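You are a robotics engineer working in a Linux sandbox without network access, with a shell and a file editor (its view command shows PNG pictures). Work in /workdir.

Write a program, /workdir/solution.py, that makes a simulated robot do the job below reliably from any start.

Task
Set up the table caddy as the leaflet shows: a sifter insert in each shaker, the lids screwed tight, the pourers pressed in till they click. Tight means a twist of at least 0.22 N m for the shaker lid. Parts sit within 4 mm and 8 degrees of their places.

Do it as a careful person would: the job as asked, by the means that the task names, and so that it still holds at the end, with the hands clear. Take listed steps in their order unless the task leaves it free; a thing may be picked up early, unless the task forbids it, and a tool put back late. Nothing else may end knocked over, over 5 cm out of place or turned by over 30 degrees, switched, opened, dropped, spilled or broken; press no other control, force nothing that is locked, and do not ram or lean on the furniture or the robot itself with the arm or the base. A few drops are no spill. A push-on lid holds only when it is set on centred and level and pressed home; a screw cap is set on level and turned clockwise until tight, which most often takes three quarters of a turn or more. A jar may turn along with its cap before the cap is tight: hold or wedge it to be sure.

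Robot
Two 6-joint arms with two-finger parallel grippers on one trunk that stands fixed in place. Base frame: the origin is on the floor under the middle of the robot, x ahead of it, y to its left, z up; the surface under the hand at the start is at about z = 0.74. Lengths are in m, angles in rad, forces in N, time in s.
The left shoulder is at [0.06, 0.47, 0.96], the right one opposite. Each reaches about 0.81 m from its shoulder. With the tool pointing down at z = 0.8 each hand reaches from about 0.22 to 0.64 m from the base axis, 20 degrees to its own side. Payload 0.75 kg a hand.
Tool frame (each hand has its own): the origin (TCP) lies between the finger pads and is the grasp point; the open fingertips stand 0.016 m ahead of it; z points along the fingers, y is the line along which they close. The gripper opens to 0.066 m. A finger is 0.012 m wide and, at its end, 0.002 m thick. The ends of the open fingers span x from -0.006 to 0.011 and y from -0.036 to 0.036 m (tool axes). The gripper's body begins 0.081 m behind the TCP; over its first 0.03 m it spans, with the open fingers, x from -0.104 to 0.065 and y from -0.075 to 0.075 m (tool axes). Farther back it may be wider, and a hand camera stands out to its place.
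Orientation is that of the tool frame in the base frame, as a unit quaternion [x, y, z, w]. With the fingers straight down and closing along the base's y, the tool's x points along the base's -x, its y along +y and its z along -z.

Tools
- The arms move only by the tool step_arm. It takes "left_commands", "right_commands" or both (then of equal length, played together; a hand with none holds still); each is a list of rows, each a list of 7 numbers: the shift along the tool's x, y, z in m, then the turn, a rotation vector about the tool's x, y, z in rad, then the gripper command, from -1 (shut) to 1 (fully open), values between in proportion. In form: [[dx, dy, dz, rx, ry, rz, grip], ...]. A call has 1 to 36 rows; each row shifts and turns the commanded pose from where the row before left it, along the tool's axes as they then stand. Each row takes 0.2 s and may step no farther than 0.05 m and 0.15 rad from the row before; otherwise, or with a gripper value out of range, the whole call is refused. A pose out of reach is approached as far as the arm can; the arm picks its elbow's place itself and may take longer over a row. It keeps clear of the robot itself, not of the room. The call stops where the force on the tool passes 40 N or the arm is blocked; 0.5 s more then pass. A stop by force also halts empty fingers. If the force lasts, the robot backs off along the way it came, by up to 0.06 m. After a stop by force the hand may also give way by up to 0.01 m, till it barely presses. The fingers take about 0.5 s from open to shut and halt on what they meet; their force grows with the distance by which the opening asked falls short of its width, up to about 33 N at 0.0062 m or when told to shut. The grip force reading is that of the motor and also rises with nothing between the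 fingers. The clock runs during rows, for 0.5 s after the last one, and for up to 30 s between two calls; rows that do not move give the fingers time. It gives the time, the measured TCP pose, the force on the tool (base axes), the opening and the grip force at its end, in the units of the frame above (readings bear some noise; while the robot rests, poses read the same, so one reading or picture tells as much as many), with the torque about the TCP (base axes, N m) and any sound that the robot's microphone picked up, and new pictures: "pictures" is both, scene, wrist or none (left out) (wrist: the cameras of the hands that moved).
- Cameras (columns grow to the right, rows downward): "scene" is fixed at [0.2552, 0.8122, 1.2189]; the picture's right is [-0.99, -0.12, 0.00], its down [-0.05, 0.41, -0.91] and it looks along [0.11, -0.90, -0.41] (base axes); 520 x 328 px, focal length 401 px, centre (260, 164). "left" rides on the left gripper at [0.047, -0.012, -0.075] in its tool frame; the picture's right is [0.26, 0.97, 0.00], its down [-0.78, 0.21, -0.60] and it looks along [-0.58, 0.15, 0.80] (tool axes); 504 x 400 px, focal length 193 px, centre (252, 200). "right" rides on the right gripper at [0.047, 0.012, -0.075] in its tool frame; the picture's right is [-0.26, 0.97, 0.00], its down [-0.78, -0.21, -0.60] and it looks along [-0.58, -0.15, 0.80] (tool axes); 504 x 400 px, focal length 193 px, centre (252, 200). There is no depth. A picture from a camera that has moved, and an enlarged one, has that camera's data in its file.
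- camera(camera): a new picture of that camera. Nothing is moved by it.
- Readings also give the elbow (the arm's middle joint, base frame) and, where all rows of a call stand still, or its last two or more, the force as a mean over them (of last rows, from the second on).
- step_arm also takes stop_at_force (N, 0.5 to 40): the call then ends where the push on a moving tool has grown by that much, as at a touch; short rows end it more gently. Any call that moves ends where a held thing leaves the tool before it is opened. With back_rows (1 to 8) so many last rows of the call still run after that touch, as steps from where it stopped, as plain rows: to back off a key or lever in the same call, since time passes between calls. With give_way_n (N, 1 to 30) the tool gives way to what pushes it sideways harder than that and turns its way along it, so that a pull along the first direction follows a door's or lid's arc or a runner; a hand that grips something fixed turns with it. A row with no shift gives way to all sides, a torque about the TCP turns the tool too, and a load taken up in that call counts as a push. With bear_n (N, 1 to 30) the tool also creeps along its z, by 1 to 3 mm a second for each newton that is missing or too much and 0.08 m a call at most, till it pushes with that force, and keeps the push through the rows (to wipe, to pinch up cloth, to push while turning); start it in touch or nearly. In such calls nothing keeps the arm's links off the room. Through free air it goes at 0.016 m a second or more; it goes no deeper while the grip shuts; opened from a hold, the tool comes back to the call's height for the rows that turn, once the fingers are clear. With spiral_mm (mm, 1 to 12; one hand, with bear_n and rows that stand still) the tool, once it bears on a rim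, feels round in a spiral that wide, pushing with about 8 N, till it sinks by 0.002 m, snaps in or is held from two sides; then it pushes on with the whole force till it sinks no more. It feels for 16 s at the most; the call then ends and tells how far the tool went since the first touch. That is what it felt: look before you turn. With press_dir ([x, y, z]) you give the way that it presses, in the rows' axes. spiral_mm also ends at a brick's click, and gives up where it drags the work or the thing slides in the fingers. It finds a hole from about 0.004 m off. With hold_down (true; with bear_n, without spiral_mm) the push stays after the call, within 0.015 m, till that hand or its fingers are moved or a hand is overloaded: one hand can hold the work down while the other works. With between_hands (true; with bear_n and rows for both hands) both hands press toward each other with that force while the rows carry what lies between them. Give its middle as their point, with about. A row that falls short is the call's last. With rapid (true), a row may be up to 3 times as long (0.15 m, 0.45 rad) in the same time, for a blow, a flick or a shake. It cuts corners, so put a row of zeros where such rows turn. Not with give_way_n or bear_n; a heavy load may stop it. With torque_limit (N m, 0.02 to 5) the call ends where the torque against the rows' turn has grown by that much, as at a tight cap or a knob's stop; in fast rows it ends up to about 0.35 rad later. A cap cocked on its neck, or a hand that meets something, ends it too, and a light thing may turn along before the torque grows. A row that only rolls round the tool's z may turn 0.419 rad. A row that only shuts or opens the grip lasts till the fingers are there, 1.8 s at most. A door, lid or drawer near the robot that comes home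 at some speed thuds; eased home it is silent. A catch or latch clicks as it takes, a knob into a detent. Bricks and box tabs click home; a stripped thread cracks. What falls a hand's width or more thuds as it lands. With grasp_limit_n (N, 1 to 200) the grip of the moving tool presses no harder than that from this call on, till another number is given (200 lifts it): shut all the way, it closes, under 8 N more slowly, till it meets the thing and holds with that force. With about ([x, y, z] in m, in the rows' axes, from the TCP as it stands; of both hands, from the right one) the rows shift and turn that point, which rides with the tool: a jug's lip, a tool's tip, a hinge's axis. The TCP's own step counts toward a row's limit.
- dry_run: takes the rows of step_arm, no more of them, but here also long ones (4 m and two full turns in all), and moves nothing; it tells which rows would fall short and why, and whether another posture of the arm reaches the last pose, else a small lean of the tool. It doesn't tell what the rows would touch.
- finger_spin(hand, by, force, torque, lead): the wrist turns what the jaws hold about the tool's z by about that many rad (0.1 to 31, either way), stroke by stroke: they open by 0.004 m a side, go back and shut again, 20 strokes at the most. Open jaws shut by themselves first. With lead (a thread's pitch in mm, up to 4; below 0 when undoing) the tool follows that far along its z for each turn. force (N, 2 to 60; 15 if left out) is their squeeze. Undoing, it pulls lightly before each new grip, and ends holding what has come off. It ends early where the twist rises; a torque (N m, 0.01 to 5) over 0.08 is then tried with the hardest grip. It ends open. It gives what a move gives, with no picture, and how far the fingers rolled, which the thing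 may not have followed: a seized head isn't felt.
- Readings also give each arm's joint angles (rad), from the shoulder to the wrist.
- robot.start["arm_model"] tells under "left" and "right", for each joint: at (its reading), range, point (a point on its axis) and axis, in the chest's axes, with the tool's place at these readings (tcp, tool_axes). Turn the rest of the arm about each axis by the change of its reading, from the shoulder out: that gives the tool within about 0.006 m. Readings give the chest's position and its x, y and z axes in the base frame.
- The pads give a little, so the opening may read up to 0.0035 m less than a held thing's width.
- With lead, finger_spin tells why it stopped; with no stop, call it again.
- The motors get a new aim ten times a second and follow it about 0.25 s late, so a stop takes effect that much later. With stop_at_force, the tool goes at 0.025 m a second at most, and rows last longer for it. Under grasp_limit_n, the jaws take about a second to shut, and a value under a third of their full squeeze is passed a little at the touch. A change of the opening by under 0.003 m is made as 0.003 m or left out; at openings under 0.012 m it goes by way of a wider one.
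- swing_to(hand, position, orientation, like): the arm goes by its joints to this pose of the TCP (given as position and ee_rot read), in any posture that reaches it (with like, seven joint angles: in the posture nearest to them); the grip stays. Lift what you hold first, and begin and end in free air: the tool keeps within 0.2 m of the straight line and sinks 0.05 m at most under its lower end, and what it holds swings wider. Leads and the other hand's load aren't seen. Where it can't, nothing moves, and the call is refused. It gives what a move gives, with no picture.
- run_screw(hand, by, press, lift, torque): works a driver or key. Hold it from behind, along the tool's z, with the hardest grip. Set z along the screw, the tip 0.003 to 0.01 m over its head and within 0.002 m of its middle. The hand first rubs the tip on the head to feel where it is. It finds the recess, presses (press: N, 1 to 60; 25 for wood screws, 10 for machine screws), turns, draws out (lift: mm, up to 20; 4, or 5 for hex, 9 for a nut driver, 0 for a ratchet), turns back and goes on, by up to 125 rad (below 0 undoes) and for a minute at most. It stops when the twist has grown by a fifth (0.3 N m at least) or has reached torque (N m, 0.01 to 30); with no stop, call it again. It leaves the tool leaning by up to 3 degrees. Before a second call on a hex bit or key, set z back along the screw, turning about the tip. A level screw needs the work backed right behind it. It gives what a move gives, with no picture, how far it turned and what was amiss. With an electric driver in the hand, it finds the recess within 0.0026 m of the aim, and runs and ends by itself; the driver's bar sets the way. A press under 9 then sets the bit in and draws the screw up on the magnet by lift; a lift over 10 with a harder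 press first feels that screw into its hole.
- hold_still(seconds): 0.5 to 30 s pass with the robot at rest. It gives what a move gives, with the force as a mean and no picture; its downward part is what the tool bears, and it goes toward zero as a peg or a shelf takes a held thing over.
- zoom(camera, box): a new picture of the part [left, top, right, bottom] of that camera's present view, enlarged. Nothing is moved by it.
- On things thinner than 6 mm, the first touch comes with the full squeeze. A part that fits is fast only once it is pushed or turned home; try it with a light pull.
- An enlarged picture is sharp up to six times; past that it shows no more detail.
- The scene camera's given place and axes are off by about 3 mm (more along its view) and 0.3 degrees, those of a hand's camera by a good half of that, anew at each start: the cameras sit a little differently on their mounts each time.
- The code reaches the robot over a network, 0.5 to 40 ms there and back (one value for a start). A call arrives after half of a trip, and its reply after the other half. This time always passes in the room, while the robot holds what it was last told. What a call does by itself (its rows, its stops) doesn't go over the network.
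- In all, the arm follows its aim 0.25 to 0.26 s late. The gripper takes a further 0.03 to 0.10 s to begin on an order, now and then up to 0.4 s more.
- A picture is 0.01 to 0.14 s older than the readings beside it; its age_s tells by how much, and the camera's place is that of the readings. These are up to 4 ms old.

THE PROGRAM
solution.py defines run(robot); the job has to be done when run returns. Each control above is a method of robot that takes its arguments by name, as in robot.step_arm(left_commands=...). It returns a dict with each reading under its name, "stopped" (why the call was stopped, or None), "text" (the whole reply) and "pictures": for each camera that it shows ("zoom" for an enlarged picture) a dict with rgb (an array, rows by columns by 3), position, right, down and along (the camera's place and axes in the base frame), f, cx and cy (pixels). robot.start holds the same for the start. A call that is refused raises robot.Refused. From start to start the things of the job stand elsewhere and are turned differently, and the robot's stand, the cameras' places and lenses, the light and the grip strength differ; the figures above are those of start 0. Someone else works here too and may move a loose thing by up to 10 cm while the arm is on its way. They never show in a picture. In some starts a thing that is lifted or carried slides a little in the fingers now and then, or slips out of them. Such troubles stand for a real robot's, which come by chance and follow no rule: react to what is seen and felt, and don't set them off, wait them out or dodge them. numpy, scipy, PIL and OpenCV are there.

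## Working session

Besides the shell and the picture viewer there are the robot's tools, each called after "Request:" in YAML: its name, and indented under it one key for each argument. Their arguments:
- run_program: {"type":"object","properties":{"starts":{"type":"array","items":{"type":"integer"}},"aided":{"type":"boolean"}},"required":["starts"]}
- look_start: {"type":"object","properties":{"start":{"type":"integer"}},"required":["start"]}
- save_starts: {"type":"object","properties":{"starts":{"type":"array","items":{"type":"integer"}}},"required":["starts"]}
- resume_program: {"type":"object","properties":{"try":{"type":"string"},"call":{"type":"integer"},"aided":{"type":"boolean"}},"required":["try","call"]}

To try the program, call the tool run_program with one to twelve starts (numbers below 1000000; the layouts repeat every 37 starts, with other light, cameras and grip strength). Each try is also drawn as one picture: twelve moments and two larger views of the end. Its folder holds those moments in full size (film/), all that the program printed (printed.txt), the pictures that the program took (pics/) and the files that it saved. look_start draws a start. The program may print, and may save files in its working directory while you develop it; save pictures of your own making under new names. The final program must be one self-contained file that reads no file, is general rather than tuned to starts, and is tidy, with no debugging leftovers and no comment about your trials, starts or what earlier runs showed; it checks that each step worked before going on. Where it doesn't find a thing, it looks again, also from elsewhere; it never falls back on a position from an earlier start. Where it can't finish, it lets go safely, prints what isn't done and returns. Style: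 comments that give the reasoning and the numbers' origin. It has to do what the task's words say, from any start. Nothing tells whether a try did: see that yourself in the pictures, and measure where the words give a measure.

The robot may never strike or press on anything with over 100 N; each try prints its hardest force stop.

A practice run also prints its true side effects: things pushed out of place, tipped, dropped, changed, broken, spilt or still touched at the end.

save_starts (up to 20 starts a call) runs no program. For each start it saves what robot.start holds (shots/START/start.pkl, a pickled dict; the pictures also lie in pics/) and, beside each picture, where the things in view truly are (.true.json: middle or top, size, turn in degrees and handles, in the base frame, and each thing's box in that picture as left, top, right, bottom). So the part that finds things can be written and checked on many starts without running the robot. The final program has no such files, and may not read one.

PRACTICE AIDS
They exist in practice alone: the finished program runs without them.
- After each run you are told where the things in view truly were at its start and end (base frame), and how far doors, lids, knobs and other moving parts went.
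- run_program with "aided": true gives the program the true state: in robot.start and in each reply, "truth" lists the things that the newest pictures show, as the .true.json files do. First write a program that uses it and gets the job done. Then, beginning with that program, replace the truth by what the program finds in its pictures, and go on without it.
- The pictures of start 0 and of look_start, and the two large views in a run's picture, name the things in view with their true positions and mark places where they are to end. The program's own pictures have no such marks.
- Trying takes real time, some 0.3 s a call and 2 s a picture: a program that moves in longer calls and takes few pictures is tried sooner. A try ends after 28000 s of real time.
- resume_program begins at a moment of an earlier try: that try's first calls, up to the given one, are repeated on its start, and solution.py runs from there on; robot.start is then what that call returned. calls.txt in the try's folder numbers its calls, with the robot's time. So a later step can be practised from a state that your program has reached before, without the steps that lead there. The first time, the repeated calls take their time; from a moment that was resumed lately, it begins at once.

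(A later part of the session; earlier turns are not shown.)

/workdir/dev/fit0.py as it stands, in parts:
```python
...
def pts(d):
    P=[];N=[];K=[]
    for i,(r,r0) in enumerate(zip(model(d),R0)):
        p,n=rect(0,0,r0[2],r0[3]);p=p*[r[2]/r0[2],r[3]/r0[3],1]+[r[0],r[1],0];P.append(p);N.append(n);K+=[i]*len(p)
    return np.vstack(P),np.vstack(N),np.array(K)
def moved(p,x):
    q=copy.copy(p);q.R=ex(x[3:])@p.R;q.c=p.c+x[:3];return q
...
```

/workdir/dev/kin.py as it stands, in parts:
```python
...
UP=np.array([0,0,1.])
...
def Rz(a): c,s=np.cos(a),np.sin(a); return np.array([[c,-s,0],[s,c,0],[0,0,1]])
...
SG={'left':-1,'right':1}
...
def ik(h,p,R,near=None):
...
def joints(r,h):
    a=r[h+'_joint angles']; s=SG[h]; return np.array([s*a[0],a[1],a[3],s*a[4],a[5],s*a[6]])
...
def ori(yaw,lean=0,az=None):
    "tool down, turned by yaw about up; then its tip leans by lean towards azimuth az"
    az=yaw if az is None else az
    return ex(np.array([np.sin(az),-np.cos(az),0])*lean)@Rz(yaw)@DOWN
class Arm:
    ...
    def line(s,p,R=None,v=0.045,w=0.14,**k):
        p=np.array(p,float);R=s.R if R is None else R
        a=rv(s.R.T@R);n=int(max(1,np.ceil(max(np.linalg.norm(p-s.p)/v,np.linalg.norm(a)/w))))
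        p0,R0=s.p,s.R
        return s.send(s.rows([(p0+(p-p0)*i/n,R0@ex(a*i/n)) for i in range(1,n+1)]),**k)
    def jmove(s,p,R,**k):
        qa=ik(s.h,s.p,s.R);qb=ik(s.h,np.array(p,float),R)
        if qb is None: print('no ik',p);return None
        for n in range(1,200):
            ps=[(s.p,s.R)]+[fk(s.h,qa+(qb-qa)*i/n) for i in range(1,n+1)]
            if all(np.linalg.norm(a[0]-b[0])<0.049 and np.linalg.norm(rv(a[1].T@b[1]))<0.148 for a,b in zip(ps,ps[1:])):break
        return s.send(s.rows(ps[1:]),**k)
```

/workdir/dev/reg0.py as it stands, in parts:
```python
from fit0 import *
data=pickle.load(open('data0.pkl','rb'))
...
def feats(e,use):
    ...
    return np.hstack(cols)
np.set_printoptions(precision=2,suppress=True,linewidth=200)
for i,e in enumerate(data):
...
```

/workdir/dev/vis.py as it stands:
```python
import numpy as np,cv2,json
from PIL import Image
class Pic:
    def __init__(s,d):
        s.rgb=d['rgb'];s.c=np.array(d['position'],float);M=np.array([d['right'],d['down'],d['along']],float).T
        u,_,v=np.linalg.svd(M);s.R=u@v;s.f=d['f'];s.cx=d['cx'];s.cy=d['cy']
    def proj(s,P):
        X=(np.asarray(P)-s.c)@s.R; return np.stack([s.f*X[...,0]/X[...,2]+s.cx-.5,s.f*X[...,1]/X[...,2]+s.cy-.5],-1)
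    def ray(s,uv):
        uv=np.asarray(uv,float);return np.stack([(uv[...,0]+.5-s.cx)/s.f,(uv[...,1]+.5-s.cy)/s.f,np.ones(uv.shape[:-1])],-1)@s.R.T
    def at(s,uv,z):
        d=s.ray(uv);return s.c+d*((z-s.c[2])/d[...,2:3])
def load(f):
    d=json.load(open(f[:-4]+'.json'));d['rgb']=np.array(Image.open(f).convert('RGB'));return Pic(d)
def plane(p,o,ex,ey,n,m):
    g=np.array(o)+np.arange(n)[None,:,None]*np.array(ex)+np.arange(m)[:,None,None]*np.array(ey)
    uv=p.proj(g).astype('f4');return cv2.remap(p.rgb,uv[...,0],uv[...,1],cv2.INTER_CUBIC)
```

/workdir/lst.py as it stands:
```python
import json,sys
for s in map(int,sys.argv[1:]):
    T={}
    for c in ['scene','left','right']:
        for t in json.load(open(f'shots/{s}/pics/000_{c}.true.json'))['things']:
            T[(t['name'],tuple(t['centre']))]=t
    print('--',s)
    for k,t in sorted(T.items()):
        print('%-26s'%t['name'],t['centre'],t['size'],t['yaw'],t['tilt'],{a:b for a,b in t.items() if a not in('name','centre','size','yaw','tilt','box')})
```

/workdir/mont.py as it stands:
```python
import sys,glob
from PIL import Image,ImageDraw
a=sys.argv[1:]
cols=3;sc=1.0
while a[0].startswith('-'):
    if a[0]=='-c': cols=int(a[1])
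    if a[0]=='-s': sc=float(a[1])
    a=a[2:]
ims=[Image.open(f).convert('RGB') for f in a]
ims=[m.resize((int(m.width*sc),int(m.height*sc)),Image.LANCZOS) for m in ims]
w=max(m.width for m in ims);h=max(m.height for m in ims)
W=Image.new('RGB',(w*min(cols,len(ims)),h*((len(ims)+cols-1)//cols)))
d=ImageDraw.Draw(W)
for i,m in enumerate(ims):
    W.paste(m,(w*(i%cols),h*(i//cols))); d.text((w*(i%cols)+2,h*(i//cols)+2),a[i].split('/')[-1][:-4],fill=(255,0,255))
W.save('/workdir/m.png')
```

```bash
cd /workdir/dev; cat > reg1.py <<'E'
from fit0 import *
exec(open('reg0.py').read().split("np.set_print")[0].split("from fit0 import *")[1])
np.set_printoptions(precision=2,suppress=True,linewidth=200)
for i,e in enumerate(data): e['dq']=joints(e['r'],e['h'])-joints(data[i-1]['r'],e['h'])
G=[e for e in data if e['m']<.3]
d0=np.array([68,-40.6,29.1,44.9,102.1,19.8,29.8,102.3,62.8,55.9,3.4,281.1,155.6,0,0])/1e3
keys=[(st,h) for st in(0,4,19) for h in SG]
for e in G:
    F=feats(e,'gbh');e['F']=F;e['k']=keys.index((e['st'],e['h']))
def run(free):
    # globals: d(13) | f,k1,cx,cy,z | grav 4 | backlash 6 ; locals 12
    sg=np.r_[[.01]*13,np.array([.02,.05,2,2,.002])*[('f' in free)+1e-6,('k' in free)+1e-6,('c' in free)+1e-6,('c' in free)+1e-6,('z' in free)+1e-6],[.03*(('g' in free)+1e-6)]*4,[.01*(('b' in free)+1e-6)]*6,np.tile([.04]*6+[.0017/.3]*3+[.003/.3]*3,6)]
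    def res(u):
        z=u*sg;P=pts(d0+np.r_[z[:13],0,0])[0]@Rz(-np.pi/2).T;o=[]
        for e in G:
            l=z[28+12*e['k']:][:12];x=e['F']@np.r_[l[:6],z[18:28],l[6:]]
            p=moved(e['p'],x);uv=p.proj((P+e['o']+UP*z[17])[e['ok']][::3]);c=np.array([251.5,199.5]);w=(uv-c)/p.f
            uv=c+z[15:17]+(uv-c)*(1+z[13]+z[14]*(w**2).sum(1)[:,None])
            o.append(((uv-e['tg'][e['ok']][::3])*e['n'][e['ok']][::3]).sum(1))
        return np.concatenate(o+[u*1.0])
    u=np.zeros(len(sg))
    for it in range(7):
        r=res(u)
        if it in(0,2): J=np.array([(res(u+np.eye(len(u))[i]*1e-3)-r)/1e-3 for i in range(len(u))]).T
        w=1/(1+(r/(.5 if it>1 else 20))**2);w[-len(u):]=1
        u-=np.linalg.solve((J.T*w)@J,J.T@(w*r))
    r=res(u);z=u*sg
    print(free,'med %.3f'%np.median(abs(r[:-len(u)])),(d0[:13]+z[:13])*1e3,'\n  lens',z[13:18]*[100,100,1,1,1000],'g',np.degrees(z[18:22]),'b',np.degrees(z[22:28]))
    l=z[28:].reshape(6,12);print(np.c_[np.degrees(l[:,:6]),l[:,6:9]*300,np.degrees(l[:,9:])*.3])
for f in['','g','gb','gbfkcz']:run(f)
E
time python3 reg1.py
```

```text
 med 0.331 [ 69.74 -41.63  29.88  46.09 104.67  20.2   30.52 104.73  64.26  57.38   3.35 288.38 159.21] 
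  lens [-0. -0. -0. -0. -0.] g [ 0.  0.  0. -0.] b [ 0.  0. -0. -0.  0. -0.]
[[-1.16 -0.06  0.25  1.5  -1.85 -1.51  0.74  0.1  -3.26 -0.15 -0.08 -0.  ]
 [ 0.08  0.12  0.05  0.2  -0.8  -1.06  0.7   1.21 -3.58 -0.09  0.01 -0.01]
 [-1.38  0.62 -0.41  3.44 -0.87  0.8  -2.34  0.34  1.77  0.04 -0.07  0.01]
 [ 0.24 -0.02  0.1  -0.58 -0.65 -2.16  0.84 -0.64 -0.05 -0.05  0.   -0.01]
 [ 0.56  0.53 -0.62 -0.85  1.1   2.53 -2.82 -1.18 -1.61  0.14 -0.02  0.03]
 [-0.89  0.56 -0.82  3.53 -0.45 -1.04 -0.12 -4.79 -3.69 -0.33  0.02  0.04]]
g med 0.327 [ 69.87 -41.77  29.87  46.17 104.88  20.18  30.56 104.86  64.34  57.43   3.38 288.9  159.52] 
  lens [-0. -0. -0. -0.  0.] g [ 0.36 -0.59  2.35 -0.41] b [ 0.  0. -0. -0.  0. -0.]
[[-1.16 -0.65  0.78  1.51 -1.94 -1.51  0.74  0.11 -2.71 -0.15 -0.06  0.  ]
 [ 0.1  -0.53  0.67  0.16 -0.97 -1.06  0.63  1.41 -2.74 -0.04  0.04 -0.02]
 [-1.41  0.04  0.12  3.5  -0.96  0.77 -2.43  0.34  2.36  0.04 -0.03  0.01]
 [ 0.26 -0.67  0.71 -0.62 -0.81 -2.13  0.76 -0.38  0.86  0.01  0.04 -0.02]
 [ 0.52 -0.02 -0.13 -0.77  1.02  2.49 -2.87 -1.24 -1.18  0.13  0.02  0.03]
 [-0.86 -0.07 -0.23  3.49 -0.6  -1.02 -0.12 -4.43 -2.87 -0.24  0.04  0.04]]
gb med 0.319 [ 69.91 -41.82  29.87  46.21 104.97  20.16  30.61 104.99  64.36  57.53   3.45 289.05 159.63] 
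  lens [-0. -0. -0. -0.  0.] g [ 0.42 -0.98  1.54 -0.41] b [ 0.01 -0.   -0.02 -0.02 -0.02 -0.05]
[[-1.18 -0.78  1.04  1.54 -1.99 -1.53  0.91 -0.   -2.42 -0.17 -0.09  0.  ]
 [ 0.11 -0.67  0.94  0.15 -1.02 -1.04  0.61  1.4  -2.51 -0.05  0.03 -0.02]
 [-1.42 -0.11  0.37  3.51 -0.97  0.77 -2.34  0.24  2.77  0.02 -0.05  0.01]
 [ 0.28 -0.81  0.98 -0.65 -0.86 -2.08  0.76 -0.35  1.08  0.01  0.04 -0.02]
 [ 0.52 -0.18  0.14 -0.79  0.99  2.5  -2.7  -1.27 -0.72  0.13 -0.02  0.03]
 [-0.85 -0.2   0.03  3.46 -0.64 -0.97 -0.07 -4.43 -2.6  -0.25  0.02  0.04]]
gbfkcz med 0.316 [ 69.91 -41.86  29.84  46.21 104.99  20.13  30.63 105.03  64.38  57.5    3.47 289.12 159.68] 
  lens [-0.43 -0.17 -0.17 -0.27  1.32] g [ 0.4  -1.13  0.65 -1.35] b [ 0.01 -0.   -0.02 -0.02 -0.02 -0.04]
[[-1.19 -0.75  1.    1.55 -1.89 -1.52  0.42 -0.03 -2.13 -0.15 -0.08  0.  ]
 [ 0.11 -0.67  0.93  0.15 -0.94 -1.02  0.13  1.19 -2.17 -0.03  0.06 -0.02]
 [-1.42 -0.1   0.35  3.52 -0.88  0.79 -2.87  0.28  3.04  0.06 -0.02  0.02]
 [ 0.28 -0.81  0.97 -0.66 -0.77 -2.05  0.28 -0.43  1.44  0.06  0.07 -0.02]
 [ 0.51 -0.18  0.13 -0.78  1.08  2.52 -3.22 -1.29 -0.42  0.15  0.01  0.03]
 [-0.84 -0.18  0.01  3.46 -0.55 -0.93 -0.5  -4.47 -2.3  -0.2   0.05  0.04]]
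real	0m12.020s
user	0m12.610s
sys	0m0.584s
```

```bash
cd /workdir
cat > solution.py <<'E'
import sys,time,pickle
sys.path.insert(0,'/workdir/dev')
from kin import *
from vis import *
def zoomat(robot,h,p,P,r):
    uv=p.proj(P);w=p.f*r/np.linalg.norm(P-p.c)
    W,H=(520,328) if h=='scene' else (504,400)
    b=[max(0,uv[0]-w),max(0,uv[1]-w*H/W),min(W,uv[0]+w),min(H,uv[1]+w*H/W)]
    try: robot.zoom(camera=h,box=[int(x) for x in b])
    except robot.Refused as e: print(e)
def run(robot):
    A={h:Arm(robot,h) for h in SG}
    T={t['name']:t for t in robot.start['truth']}
    A['left'].jmove([0.3,0.42,1.05],ori(0))
    a=A['right']
    c=np.array(T['wooden caddy block']['centre']); k=np.array(T['table card']['centre'])
    o=np.array([k[0]-.453,k[1]+.4,0])
    a.jmove(np.array([0.6,-0.07,1.05])+o*[.5,1,1],ori(0,0.9))
    p=Pic(robot.camera(camera='right')['pictures']['right'])
    robot.zoom(camera='right',box=[120,0,380,200])
    a.jmove([0.27,c[1]-.03,0.9],ori(0,0.2))
    p=Pic(robot.camera(camera='right')['pictures']['right'])
    zoomat(robot,'right',p,c-[.08,0,0],.16)
E
```

```text
(no output)
```

Request:
run_program:
  starts: [0,6,13,22]
  aided: true

```text
start 0: the program ran to its end; ended at 6 s after 7 calls; force stops 0; side effects: none; picture: runs/006_start0/film.png
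truly, at the start (base frame, m): wooden caddy block middle [0.475, -0.07, 0.768], turned -90.0 degrees; chilli flakes shaker middle [0.545, 0.257, 0.793], turned -90.0 degrees; sifter insert middle [0.465, 0.257, 0.76], turned -90.0 degrees; oregano shaker middle [0.545, 0.121, 0.793], turned -90.0 degrees; sifter insert middle [0.481, 0.107, 0.76], turned 2.0 degrees; hard cheese shaker middle [0.369, 0.124, 0.793], turned -110.0 degrees; sifter insert middle [0.309, 0.238, 0.76], turned 98.0 degrees; salt shaker middle [0.469, 0.314, 0.793], turned 168.0 degrees; sifter insert middle [0.604, 0.26, 0.76], turned 99.0 degrees; olive oil cruet middle [0.603, -0.369, 0.815], turned 180.0 degrees; chilli oil cruet middle [0.56, -0.596, 0.762], turned -91.0 degrees; vinegar cruet middle [0.553, -0.289, 0.815], turned 76.0 degrees; toothpick pot middle [0.508, -0.273, 0.787], turned -31.0 degrees; table card middle [0.453, -0.4, 0.808], turned -90.0 degrees; shaker lid middle [0.296, 0.118, 0.764], turned -103.0 degrees; shaker lid middle [0.276, -0.026, 0.76], turned 131.0 degrees
truly, at the end (base frame, m): wooden caddy block middle [0.475, -0.07, 0.768], turned -90.0 degrees; chilli flakes shaker middle [0.545, 0.257, 0.793], turned -90.0 degrees; sifter insert middle [0.465, 0.257, 0.76], turned -90.0 degrees; oregano shaker middle [0.545, 0.121, 0.793], turned -90.0 degrees; sifter insert middle [0.481, 0.107, 0.76], turned 2.0 degrees; hard cheese shaker middle [0.369, 0.124, 0.793], turned -110.0 degrees; sifter insert middle [0.309, 0.238, 0.76], turned 98.0 degrees; salt shaker middle [0.469, 0.314, 0.793], turned 168.0 degrees; sifter insert middle [0.604, 0.26, 0.76], turned 99.0 degrees; olive oil cruet middle [0.603, -0.369, 0.815], turned 180.0 degrees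; chilli oil cruet middle [0.56, -0.596, 0.762], turned -91.0 degrees; vinegar cruet middle [0.553, -0.289, 0.815], turned 76.0 degrees; toothpick pot middle [0.508, -0.273, 0.787], turned -31.0 degrees; table card middle [0.453, -0.4, 0.808], turned -90.0 degrees; shaker lid middle [0.296, 0.118, 0.764], turned -103.0 degrees; shaker lid middle [0.276, -0.026, 0.76], turned 131.0 degrees

start 6: the program ran to its end; ended at 3 s after 6 calls; force stops 0; side effects: none; picture: runs/006_start6/film.png
truly, at the start (base frame, m): wooden caddy block middle [0.497, -0.025, 0.768], turned 92.0 degrees; chilli flakes shaker middle [0.545, 0.307, 0.793], turned -90.0 degrees; sifter insert middle [0.465, 0.307, 0.76], turned -90.0 degrees; oregano shaker middle [0.545, 0.171, 0.793], turned -90.0 degrees; sifter insert middle [0.465, 0.171, 0.76], turned -90.0 degrees; hard cheese shaker middle [0.671, 0.304, 0.768], turned 93.0 degrees; sifter insert middle [0.4, 0.378, 0.76], turned 97.0 degrees; salt shaker middle [0.459, 0.234, 0.793], turned -75.0 degrees; sifter insert middle [0.546, 0.382, 0.76], turned 75.0 degrees; olive oil cruet middle [0.297, -0.323, 0.815], turned -170.0 degrees; chilli oil cruet middle [0.421, -0.432, 0.815], turned 89.0 degrees; vinegar cruet middle [0.536, -0.412, 0.815], turned 44.0 degrees; toothpick pot middle [0.525, -0.339, 0.785], turned -59.0 degrees; table card middle [0.453, -0.35, 0.808], turned -90.0 degrees; shaker lid middle [0.328, 0.276, 0.764], turned 159.0 degrees; shaker lid middle [0.308, 0.086, 0.764], turned 76.0 degrees
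truly, at the end (base frame, m): wooden caddy block middle [0.497, -0.025, 0.768], turned 92.0 degrees; chilli flakes shaker middle [0.545, 0.307, 0.793], turned -90.0 degrees; sifter insert middle [0.465, 0.307, 0.76], turned -90.0 degrees; oregano shaker middle [0.545, 0.171, 0.793], turned -90.0 degrees; sifter insert middle [0.465, 0.171, 0.76], turned -90.0 degrees; hard cheese shaker middle [0.671, 0.304, 0.768], turned 93.0 degrees; sifter insert middle [0.4, 0.378, 0.76], turned 97.0 degrees; salt shaker middle [0.459, 0.234, 0.793], turned -75.0 degrees; sifter insert middle [0.546, 0.382, 0.76], turned 75.0 degrees; olive oil cruet middle [0.297, -0.323, 0.815], turned -170.0 degrees; chilli oil cruet middle [0.421, -0.432, 0.815], turned 89.0 degrees; vinegar cruet middle [0.536, -0.412, 0.815], turned 44.0 degrees; toothpick pot middle [0.525, -0.339, 0.785], turned -59.0 degrees; table card middle [0.453, -0.35, 0.808], turned -90.0 degrees; shaker lid middle [0.328, 0.276, 0.764], turned 159.0 degrees; shaker lid middle [0.308, 0.086, 0.764], turned 76.0 degrees
no ik [ 0.6  -0.02  1.05]

start 13: the program ran to its end; ended at 4 s after 6 calls; force stops 0; side effects: none; picture: runs/006_start13/film.png
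truly, at the start (base frame, m): wooden caddy block middle [0.525, -0.044, 0.768], turned -90.0 degrees; chilli flakes shaker middle [0.595, 0.307, 0.793], turned -90.0 degrees; sifter insert middle [0.515, 0.307, 0.76], turned -90.0 degrees; oregano shaker middle [0.577, 0.169, 0.793], turned 43.0 degrees; sifter insert middle [0.499, 0.17, 0.76], turned 127.0 degrees; hard cheese shaker middle [0.595, 0.375, 0.793], turned -90.0 degrees; sifter insert middle [0.494, 0.382, 0.76], turned 159.0 degrees; salt shaker middle [0.344, 0.157, 0.793], turned -172.0 degrees; sifter insert middle [0.515, 0.239, 0.76], turned -90.0 degrees; olive oil cruet middle [0.636, -0.425, 0.815], turned -162.0 degrees; chilli oil cruet middle [0.342, -0.136, 0.815], turned 13.0 degrees; vinegar cruet middle [0.547, -0.446, 0.815], turned 75.0 degrees; toothpick pot middle [0.365, -0.425, 0.785], turned 178.0 degrees; table card middle [0.503, -0.35, 0.808], turned -90.0 degrees; shaker lid middle [0.355, 0.359, 0.764], turned 130.0 degrees; shaker lid middle [0.327, 0.026, 0.761], turned -120.0 degrees
truly, at the end (base frame, m): wooden caddy block middle [0.525, -0.044, 0.768], turned -90.0 degrees; chilli flakes shaker middle [0.595, 0.307, 0.793], turned -90.0 degrees; sifter insert middle [0.515, 0.307, 0.76], turned -90.0 degrees; oregano shaker middle [0.577, 0.169, 0.793], turned 43.0 degrees; sifter insert middle [0.499, 0.17, 0.76], turned 127.0 degrees; hard cheese shaker middle [0.595, 0.375, 0.793], turned -90.0 degrees; sifter insert middle [0.494, 0.382, 0.76], turned 159.0 degrees; salt shaker middle [0.344, 0.157, 0.793], turned -172.0 degrees; sifter insert middle [0.515, 0.239, 0.76], turned -90.0 degrees; olive oil cruet middle [0.636, -0.425, 0.815], turned -162.0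 degrees; chilli oil cruet middle [0.342, -0.136, 0.815], turned 13.0 degrees; vinegar cruet middle [0.547, -0.446, 0.815], turned 75.0 degrees; toothpick pot middle [0.365, -0.425, 0.785], turned 178.0 degrees; table card middle [0.503, -0.35, 0.808], turned -90.0 degrees; shaker lid middle [0.355, 0.359, 0.764], turned 130.0 degrees; shaker lid middle [0.327, 0.026, 0.761], turned -120.0 degrees
no ik [ 0.625 -0.02   1.05 ]

start 22: the program ran to its end; ended at 3 s after 6 calls; force stops 0; side effects: none; picture: runs/006_start22/film.png
truly, at the start (base frame, m): wooden caddy block middle [0.458, -0.046, 0.768], turned 89.0 degrees; chilli flakes shaker middle [0.545, 0.307, 0.793], turned -90.0 degrees; sifter insert middle [0.465, 0.307, 0.76], turned -90.0 degrees; oregano shaker middle [0.545, 0.171, 0.793], turned -90.0 degrees; sifter insert middle [0.465, 0.171, 0.76], turned -90.0 degrees; hard cheese shaker middle [0.345, 0.173, 0.793], turned -163.0 degrees; sifter insert middle [0.323, 0.347, 0.76], turned -30.0 degrees; salt shaker middle [0.6, 0.385, 0.793], turned -157.0 degrees; sifter insert middle [0.616, 0.279, 0.753], turned 98.0 degrees; olive oil cruet middle [0.3, -0.401, 0.815], turned -150.0 degrees; chilli oil cruet middle [0.584, -0.56, 0.762], turned 67.0 degrees; vinegar cruet middle [0.288, -0.325, 0.815], turned -43.0 degrees; toothpick pot middle [0.313, -0.151, 0.785], turned 129.0 degrees; table card middle [0.453, -0.35, 0.808], turned -90.0 degrees; shaker lid middle [0.305, 0.088, 0.764], turned -159.0 degrees; shaker lid middle [0.466, 0.234, 0.764], turned 148.0 degrees
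truly, at the end (base frame, m): wooden caddy block middle [0.458, -0.046, 0.768], turned 89.0 degrees; chilli flakes shaker middle [0.545, 0.307, 0.793], turned -90.0 degrees; sifter insert middle [0.465, 0.307, 0.76], turned -90.0 degrees; oregano shaker middle [0.545, 0.171, 0.793], turned -90.0 degrees; sifter insert middle [0.465, 0.171, 0.76], turned -90.0 degrees; hard cheese shaker middle [0.345, 0.173, 0.793], turned -163.0 degrees; sifter insert middle [0.323, 0.347, 0.76], turned -30.0 degrees; salt shaker middle [0.6, 0.385, 0.793], turned -157.0 degrees; sifter insert middle [0.616, 0.279, 0.753], turned 98.0 degrees; olive oil cruet middle [0.3, -0.401, 0.815], turned -150.0 degrees; chilli oil cruet middle [0.584, -0.56, 0.762], turned 67.0 degrees; vinegar cruet middle [0.288, -0.325, 0.815], turned -43.0 degrees; toothpick pot middle [0.313, -0.151, 0.785], turned 129.0 degrees; table card middle [0.453, -0.35, 0.808], turned -90.0 degrees; shaker lid middle [0.305, 0.088, 0.764], turned -159.0 degrees; shaker lid middle [0.466, 0.234, 0.764], turned 148.0 degrees
no ik [ 0.6  -0.02  1.05]
```

```bash
cd /workdir; python3 mont.py -c 4 -s 0.8 $(for s in 0 6 13 22; do ls runs/006_start$s/pics/*.png | tail -4; done)
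```

```text
(no output)
```

View /workdir/m.png

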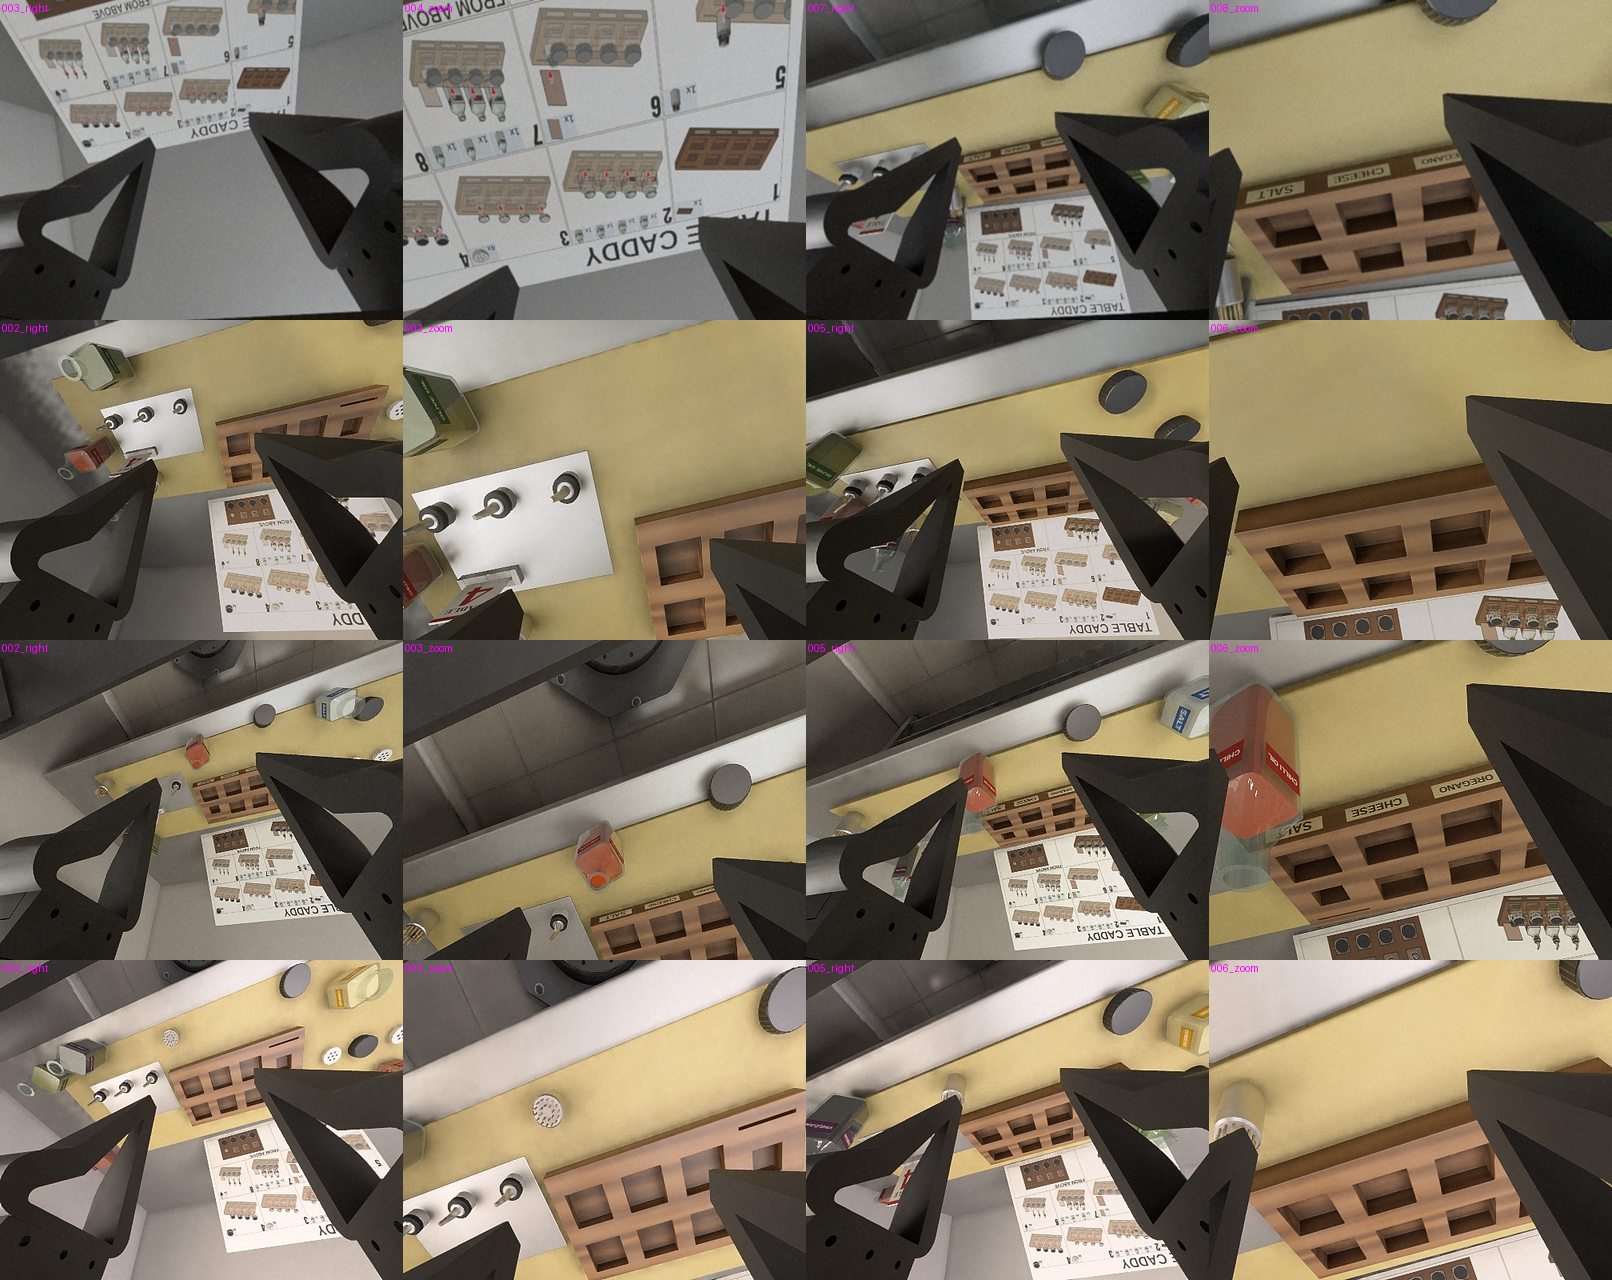

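```bash
cd /workdir; cat > solution.py <<'E'
import sys,time,pickle
sys.path.insert(0,'/workdir/dev')
from kin import *
from vis import *
def zoomat(robot,h,p,P,r):
    P=np.array(P);uv=p.proj(P);w=p.f*r/np.linalg.norm(P-p.c)
    W,H=(520,328) if h=='scene' else (504,400)
    b=[max(0,uv[0]-w),max(0,uv[1]-w*H/W),min(W,uv[0]+w),min(H,uv[1]+w*H/W)]
    try: robot.zoom(camera=h,box=[int(x) for x in b])
    except robot.Refused as e: print(e)
def run(robot):
    A={h:Arm(robot,h) for h in SG}
    A['left'].jmove([0.3,0.42,1.05],ori(0))
    a=A['right']
    a.jmove([0.6,-0.10,1.0],ori(0,0.55))
    p=Pic(robot.camera(camera='right')['pictures']['right'])
    for y in (0,70,140):
        for x in (120,200,280):
            robot.zoom(camera='right',box=[x,y,x+100,y+80])
E
```

```text
(no output)
```

Request:
run_program:
  starts: [22]

```text
start 22: the program ran to its end; ended at 2 s after 11 calls; force stops 0; side effects: none; picture: runs/007_start22/film.png
truly, at the start (base frame, m): wooden caddy block middle [0.458, -0.046, 0.768], turned 89.0 degrees; chilli flakes shaker middle [0.545, 0.307, 0.793], turned -90.0 degrees; sifter insert middle [0.465, 0.307, 0.76], turned -90.0 degrees; oregano shaker middle [0.545, 0.171, 0.793], turned -90.0 degrees; sifter insert middle [0.465, 0.171, 0.76], turned -90.0 degrees; hard cheese shaker middle [0.345, 0.173, 0.793], turned -163.0 degrees; sifter insert middle [0.323, 0.347, 0.76], turned -30.0 degrees; salt shaker middle [0.6, 0.385, 0.793], turned -157.0 degrees; sifter insert middle [0.616, 0.279, 0.753], turned 98.0 degrees; olive oil cruet middle [0.3, -0.401, 0.815], turned -150.0 degrees; chilli oil cruet middle [0.584, -0.56, 0.762], turned 67.0 degrees; vinegar cruet middle [0.288, -0.325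, 0.815], turned -43.0 degrees; toothpick pot middle [0.313, -0.151, 0.785], turned 129.0 degrees; table card middle [0.453, -0.35, 0.808], turned -90.0 degrees; shaker lid middle [0.305, 0.088, 0.764], turned -159.0 degrees; shaker lid middle [0.466, 0.234, 0.764], turned 148.0 degrees
truly, at the end (base frame, m): wooden caddy block middle [0.458, -0.046, 0.768], turned 89.0 degrees; chilli flakes shaker middle [0.545, 0.307, 0.793], turned -90.0 degrees; sifter insert middle [0.465, 0.307, 0.76], turned -90.0 degrees; oregano shaker middle [0.545, 0.171, 0.793], turned -90.0 degrees; sifter insert middle [0.465, 0.171, 0.76], turned -90.0 degrees; hard cheese shaker middle [0.345, 0.173, 0.793], turned -163.0 degrees; sifter insert middle [0.323, 0.347, 0.76], turned -30.0 degrees; salt shaker middle [0.6, 0.385, 0.793], turned -157.0 degrees; sifter insert middle [0.616, 0.279, 0.753], turned 98.0 degrees; olive oil cruet middle [0.3, -0.401, 0.815], turned -150.0 degrees; chilli oil cruet middle [0.584, -0.56, 0.762], turned 67.0 degrees; vinegar cruet middle [0.288, -0.325, 0.815], turned -43.0 degrees; toothpick pot middle [0.313, -0.151, 0.785], turned 129.0 degrees; table card middle [0.453, -0.35, 0.808], turned -90.0 degrees; shaker lid middle [0.305, 0.088, 0.764], turned -159.0 degrees; shaker lid middle [0.466, 0.234, 0.764], turned 148.0 degrees
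no ik [0.6, -0.1, 1.0]
```

```bash
cd /workdir; python3 mont.py -c 4 -s 0.8 $(ls runs/007_start22/pics/*.png | tail -10)
```

```text
(no output)
```

View /workdir/m.png

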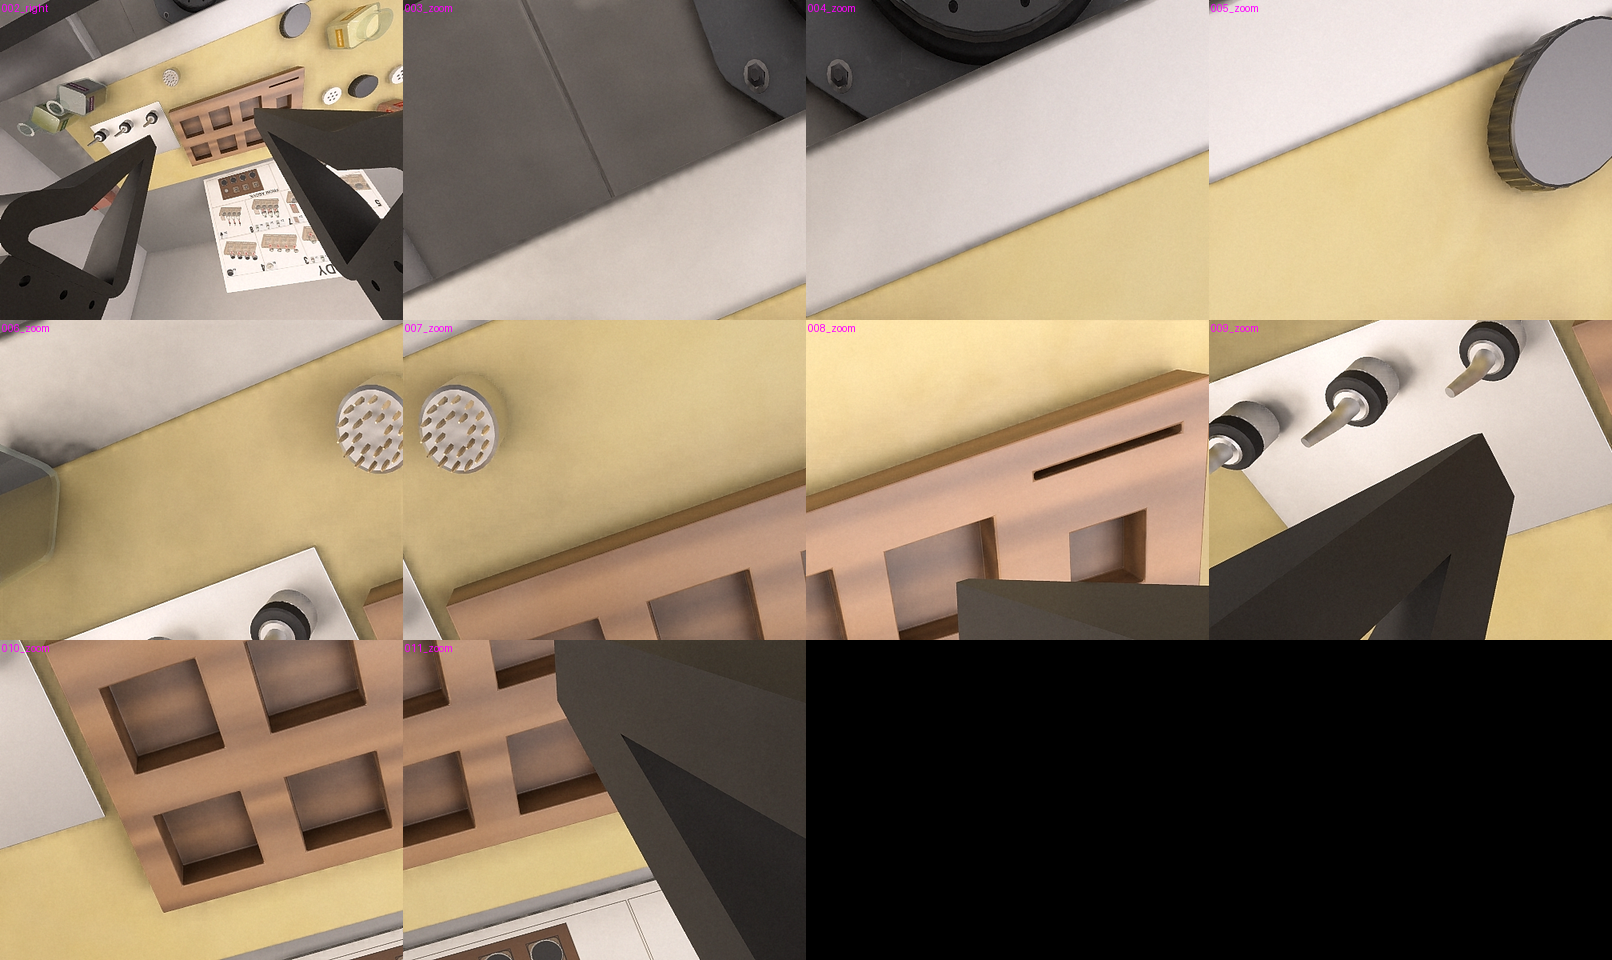

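```bash
cd /workdir/dev; python3 -c "
from vis import *
p=load('../runs/003_start0/pics/001_zoom.png')
a=p.at([374,188],.742);b=p.at([228,326],.742);print(a,b)
from scipy.optimize import least_squares
def f(x):
    u=np.array([np.cos(x[1]),0,np.sin(x[1])])*x[0]
    return np.r_[p.proj(a+u)-[262,9],p.proj(b+u)-[47,84]]
r=least_squares(f,[.3,1]);print(r.x,r.fun)
"
cat > ../solution.py <<'E'
import sys,time,pickle
sys.path.insert(0,'/workdir/dev')
from kin import *
from vis import *
def zoomat(robot,h,p,P,r):
    P=np.array(P);uv=p.proj(P);w=p.f*r/((P-p.c)@p.R[:,2])
    W,H=(520,328) if h=='scene' else (504,400)
    b=[max(0,uv[0]-w),max(0,uv[1]-w*H/W),min(W,uv[0]+w),min(H,uv[1]+w*H/W)]
    try: robot.zoom(camera=h,box=[int(x) for x in b])
    except robot.Refused as e: print(e)
def run(robot):
    A={h:Arm(robot,h) for h in SG}
    A['right'].jmove([0.3,-0.42,1.05],ori(0))
    a=A['left']
    a.jmove([0.6,0.06,0.98],ori(0,0.6))
    p=Pic(robot.camera(camera='left')['pictures']['left'])
    for y in (0,70,140):
        for x in (80,160,240):
            robot.zoom(camera='left',box=[x,y,x+100,y+80])
E
```

```text
[ 0.62779361 -0.29095228  0.742     ] [0.67081124 0.10160588 0.742     ]
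[0.29745269 1.08079858] [-1.03613334 -0.07235297  0.74250981 -0.03294279]
```

Request:
run_program:
  starts: [0]

```text
start 0: the program ran to its end; ended at 2 s after 11 calls; force stops 0; side effects: none; picture: runs/008_start0/film.png
truly, at the start (base frame, m): wooden caddy block middle [0.475, -0.07, 0.768], turned -90.0 degrees; chilli flakes shaker middle [0.545, 0.257, 0.793], turned -90.0 degrees; sifter insert middle [0.465, 0.257, 0.76], turned -90.0 degrees; oregano shaker middle [0.545, 0.121, 0.793], turned -90.0 degrees; sifter insert middle [0.481, 0.107, 0.76], turned 2.0 degrees; hard cheese shaker middle [0.369, 0.124, 0.793], turned -110.0 degrees; sifter insert middle [0.309, 0.238, 0.76], turned 98.0 degrees; salt shaker middle [0.469, 0.314, 0.793], turned 168.0 degrees; sifter insert middle [0.604, 0.26, 0.76], turned 99.0 degrees; olive oil cruet middle [0.603, -0.369, 0.815], turned 180.0 degrees; chilli oil cruet middle [0.56, -0.596, 0.762], turned -91.0 degrees; vinegar cruet middle [0.553, -0.289, 0.815], turned 76.0 degrees; toothpick pot middle [0.508, -0.273, 0.787], turned -31.0 degrees; table card middle [0.453, -0.4, 0.808], turned -90.0 degrees; shaker lid middle [0.296, 0.118, 0.764], turned -103.0 degrees; shaker lid middle [0.276, -0.026, 0.76], turned 131.0 degrees
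truly, at the end (base frame, m): wooden caddy block middle [0.475, -0.07, 0.768], turned -90.0 degrees; chilli flakes shaker middle [0.545, 0.257, 0.793], turned -90.0 degrees; sifter insert middle [0.465, 0.257, 0.76], turned -90.0 degrees; oregano shaker middle [0.545, 0.121, 0.793], turned -90.0 degrees; sifter insert middle [0.481, 0.107, 0.76], turned 2.0 degrees; hard cheese shaker middle [0.369, 0.124, 0.793], turned -110.0 degrees; sifter insert middle [0.309, 0.238, 0.76], turned 98.0 degrees; salt shaker middle [0.469, 0.314, 0.793], turned 168.0 degrees; sifter insert middle [0.604, 0.26, 0.76], turned 99.0 degrees; olive oil cruet middle [0.603, -0.369, 0.815], turned 180.0 degrees; chilli oil cruet middle [0.56, -0.596, 0.762], turned -91.0 degrees; vinegar cruet middle [0.553, -0.289, 0.815], turned 76.0 degrees; toothpick pot middle [0.508, -0.273, 0.787], turned -31.0 degrees; table card middle [0.453, -0.4, 0.808], turned -90.0 degrees; shaker lid middle [0.296, 0.118, 0.764], turned -103.0 degrees; shaker lid middle [0.276, -0.026, 0.76], turned 131.0 degrees
no ik [0.6, 0.06, 0.98]
```

```bash
cd /workdir; python3 mont.py -c 4 -s 0.8 $(ls runs/008_start0/pics/*.png | tail -10)
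```

```text
(no output)
```

View /workdir/m.png

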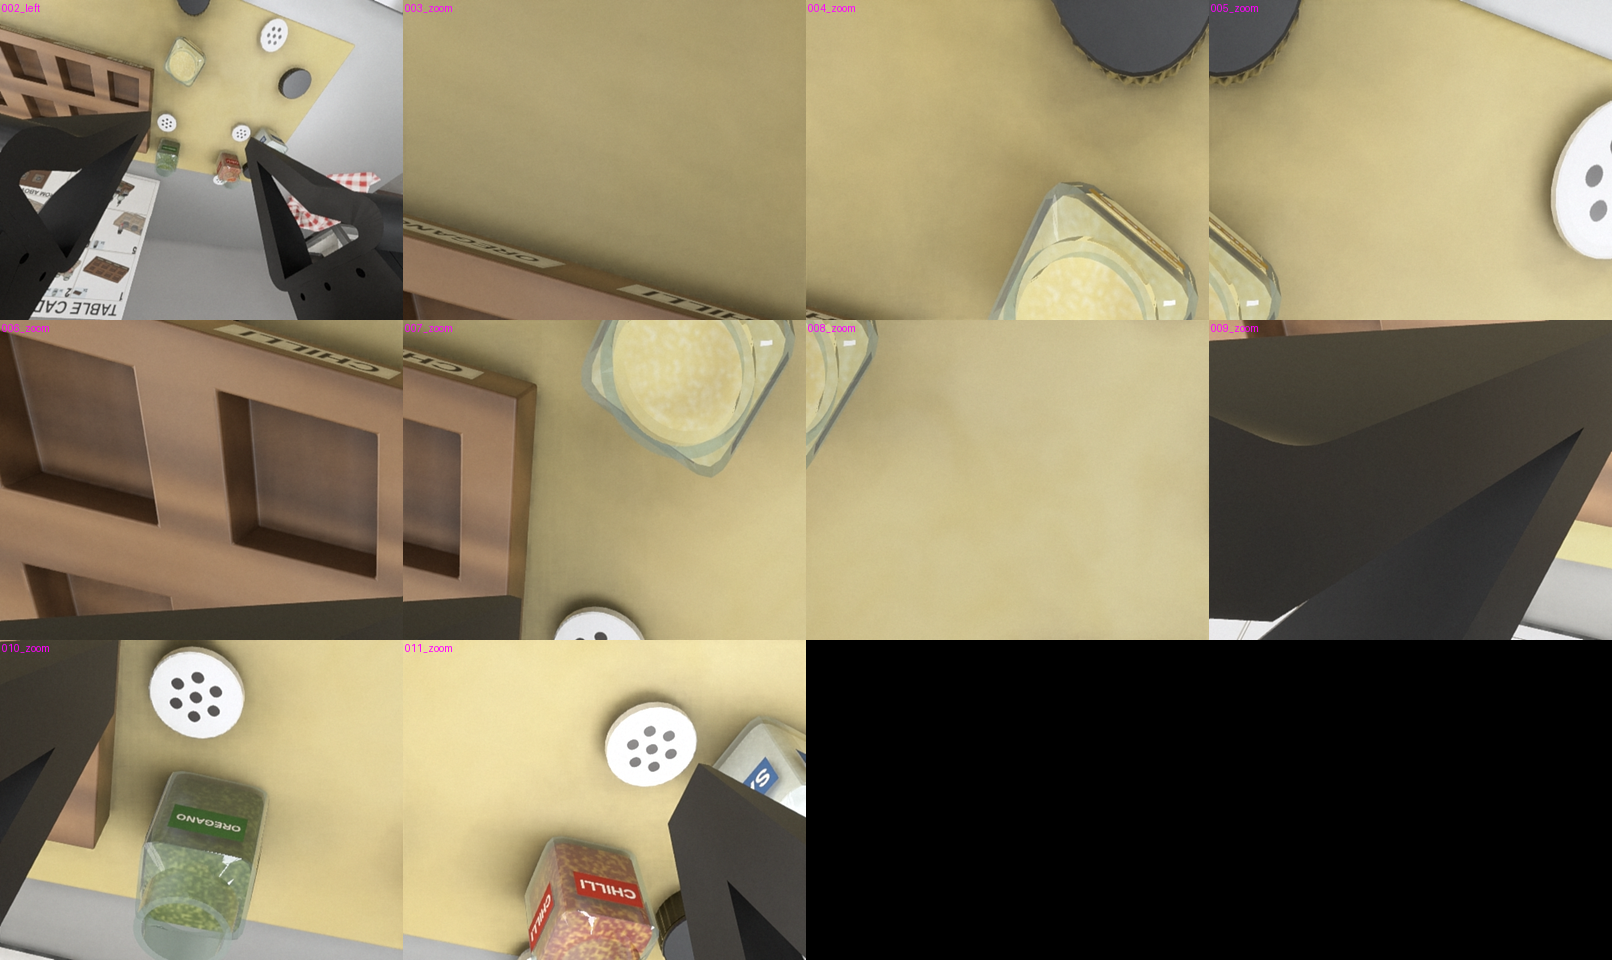

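```bash
cd /workdir/dev; cat >> kin.py <<'E'
def camax(h):
    s=SG[h];M=np.array([[-.258*s,.966,0],[-.777,-.208*s,-.595],[-.575,-.154*s,.804]]).T;u,_,v=np.linalg.svd(M);return np.array([.047,.012*s,-.075]),u@v
def lookpose(h,tgt,cam,zmin=.9,seed=0):
    rng=np.random.default_rng(seed);c,M=camax(h);best=None;tgt=np.array(tgt);cam=np.array(cam)
    for i in range(4000):
        R=ori(rng.uniform(-np.pi,np.pi),rng.uniform(0,1.5),rng.uniform(-np.pi,np.pi));p=cam-R@c
        q=ik(h,p,R)
        if q is None or p[2]<zmin or q[2]<0.4 or abs(q[5])>2.9 or abs(q[3])>1.7 or q[4]>2.1 or q[4]<0.15: continue
        X=(tgt-cam)@R@M
        if X[2]<=0: continue
        s=np.linalg.norm(X[:2]/X[2]-[0,-.55])+.05*abs(q[5]-q[0])
        if best is None or s<best[0]:best=(s,p,R)
    return best
E
cat > ../solution.py <<'E'
import sys,time,pickle
sys.path.insert(0,'/workdir/dev')
from kin import *
from vis import *
def zoomat(robot,h,p,P,r):
    P=np.array(P);uv=p.proj(P);w=p.f*r/((P-p.c)@p.R[:,2])
    W,H=(520,328) if h=='scene' else (504,400)
    b=[max(0,uv[0]-w),max(0,uv[1]-w*H/W),min(W,uv[0]+w),min(H,uv[1]+w*H/W)]
    try: robot.zoom(camera=h,box=[int(x) for x in b])
    except robot.Refused as e: print(e)
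V=[('right',[.71,-.12,.86],[.55,-.12,.98],.88,[([.72,-.14,.87],.06),([.72,-.24,.87],.06),([.675,-.19,.79],.08),([.675,0,.79],.08),([.72,-.04,.87],.06),([.76,-.04,.94],.06)]),
 ('right',[.39,-.38,.79],[.37,-.2,.88],.88,[([.36,-.33,.79],.05),([.453,-.4,.8],.07)]),
 ('right',[.55,-.29,.81],[.42,-.15,.9],.88,[([.54,-.28,.81],.09)]),
 ('left',[.369,.124,.79],[.30,.26,.86],.86,[([.369,.124,.79],.065)]),
 ('left',[.309,.238,.76],[.40,.38,.83],.85,[([.309,.238,.76],.03),([.296,.118,.76],.035)]),
]
def run(robot):
    A={h:Arm(robot,h) for h in SG}
    A['left'].jmove([0.3,0.42,1.05],ori(0))
    for h,t,c,z,Z in V:
        if h=='left':A['right'].jmove([0.3,-0.42,1.05],ori(0))
        s,p,R=lookpose(h,t,c,z);a=A[h]
        a.jmove(p+[-.02,0,.08],R);a.line(p)
        p=Pic(robot.camera(camera=h)['pictures'][h])
        for P,r in Z: zoomat(robot,h,p,P,r)
        a.line(a.p+[-.02,0,.08])
E
cd ..; python3 -c "
from solution import *
for h,t,c,z,Z in V:
    s,p,R=lookpose(h,t,c,z);print(s,p,R[:,2],ik(h,p+[-.02,0,.08],R))
"
```

```text
0.05426839328359749 [ 0.63741401 -0.11747447  0.96182276] [ 0.71054981  0.05309788 -0.70164063] [ 0.68853884  0.70358102  0.76093531 -0.49551954  1.04177156  0.55805012]
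0.12421891108972685 [ 0.39218372 -0.28651659  0.88087321] [ 0.08385713 -0.85062269 -0.51904625] [ 0.87442881  0.48139793  1.55155796 -0.69497996  1.88024969  1.87266549]
0.049375518454246134 [ 0.49916347 -0.18934717  0.88723503] [ 0.53197389 -0.66629445 -0.52254712] [ 0.92321692  0.66320609  1.20548817 -0.97404951  1.61865385  0.82647803]
0.691517015818394 [0.32372826 0.1739116  0.86193819] [-0.14361913 -0.91904655 -0.36705175] [-0.39181924  0.15269936  2.30378802 -1.50093637  1.13480618  1.78656448]
0.5923849642588126 [0.36979584 0.30017637 0.85634192] [-0.42763432 -0.86470477 -0.26346639] [ 0.00761701  0.40844798  1.99889635 -1.04587899  1.66629351  2.57455989]
```

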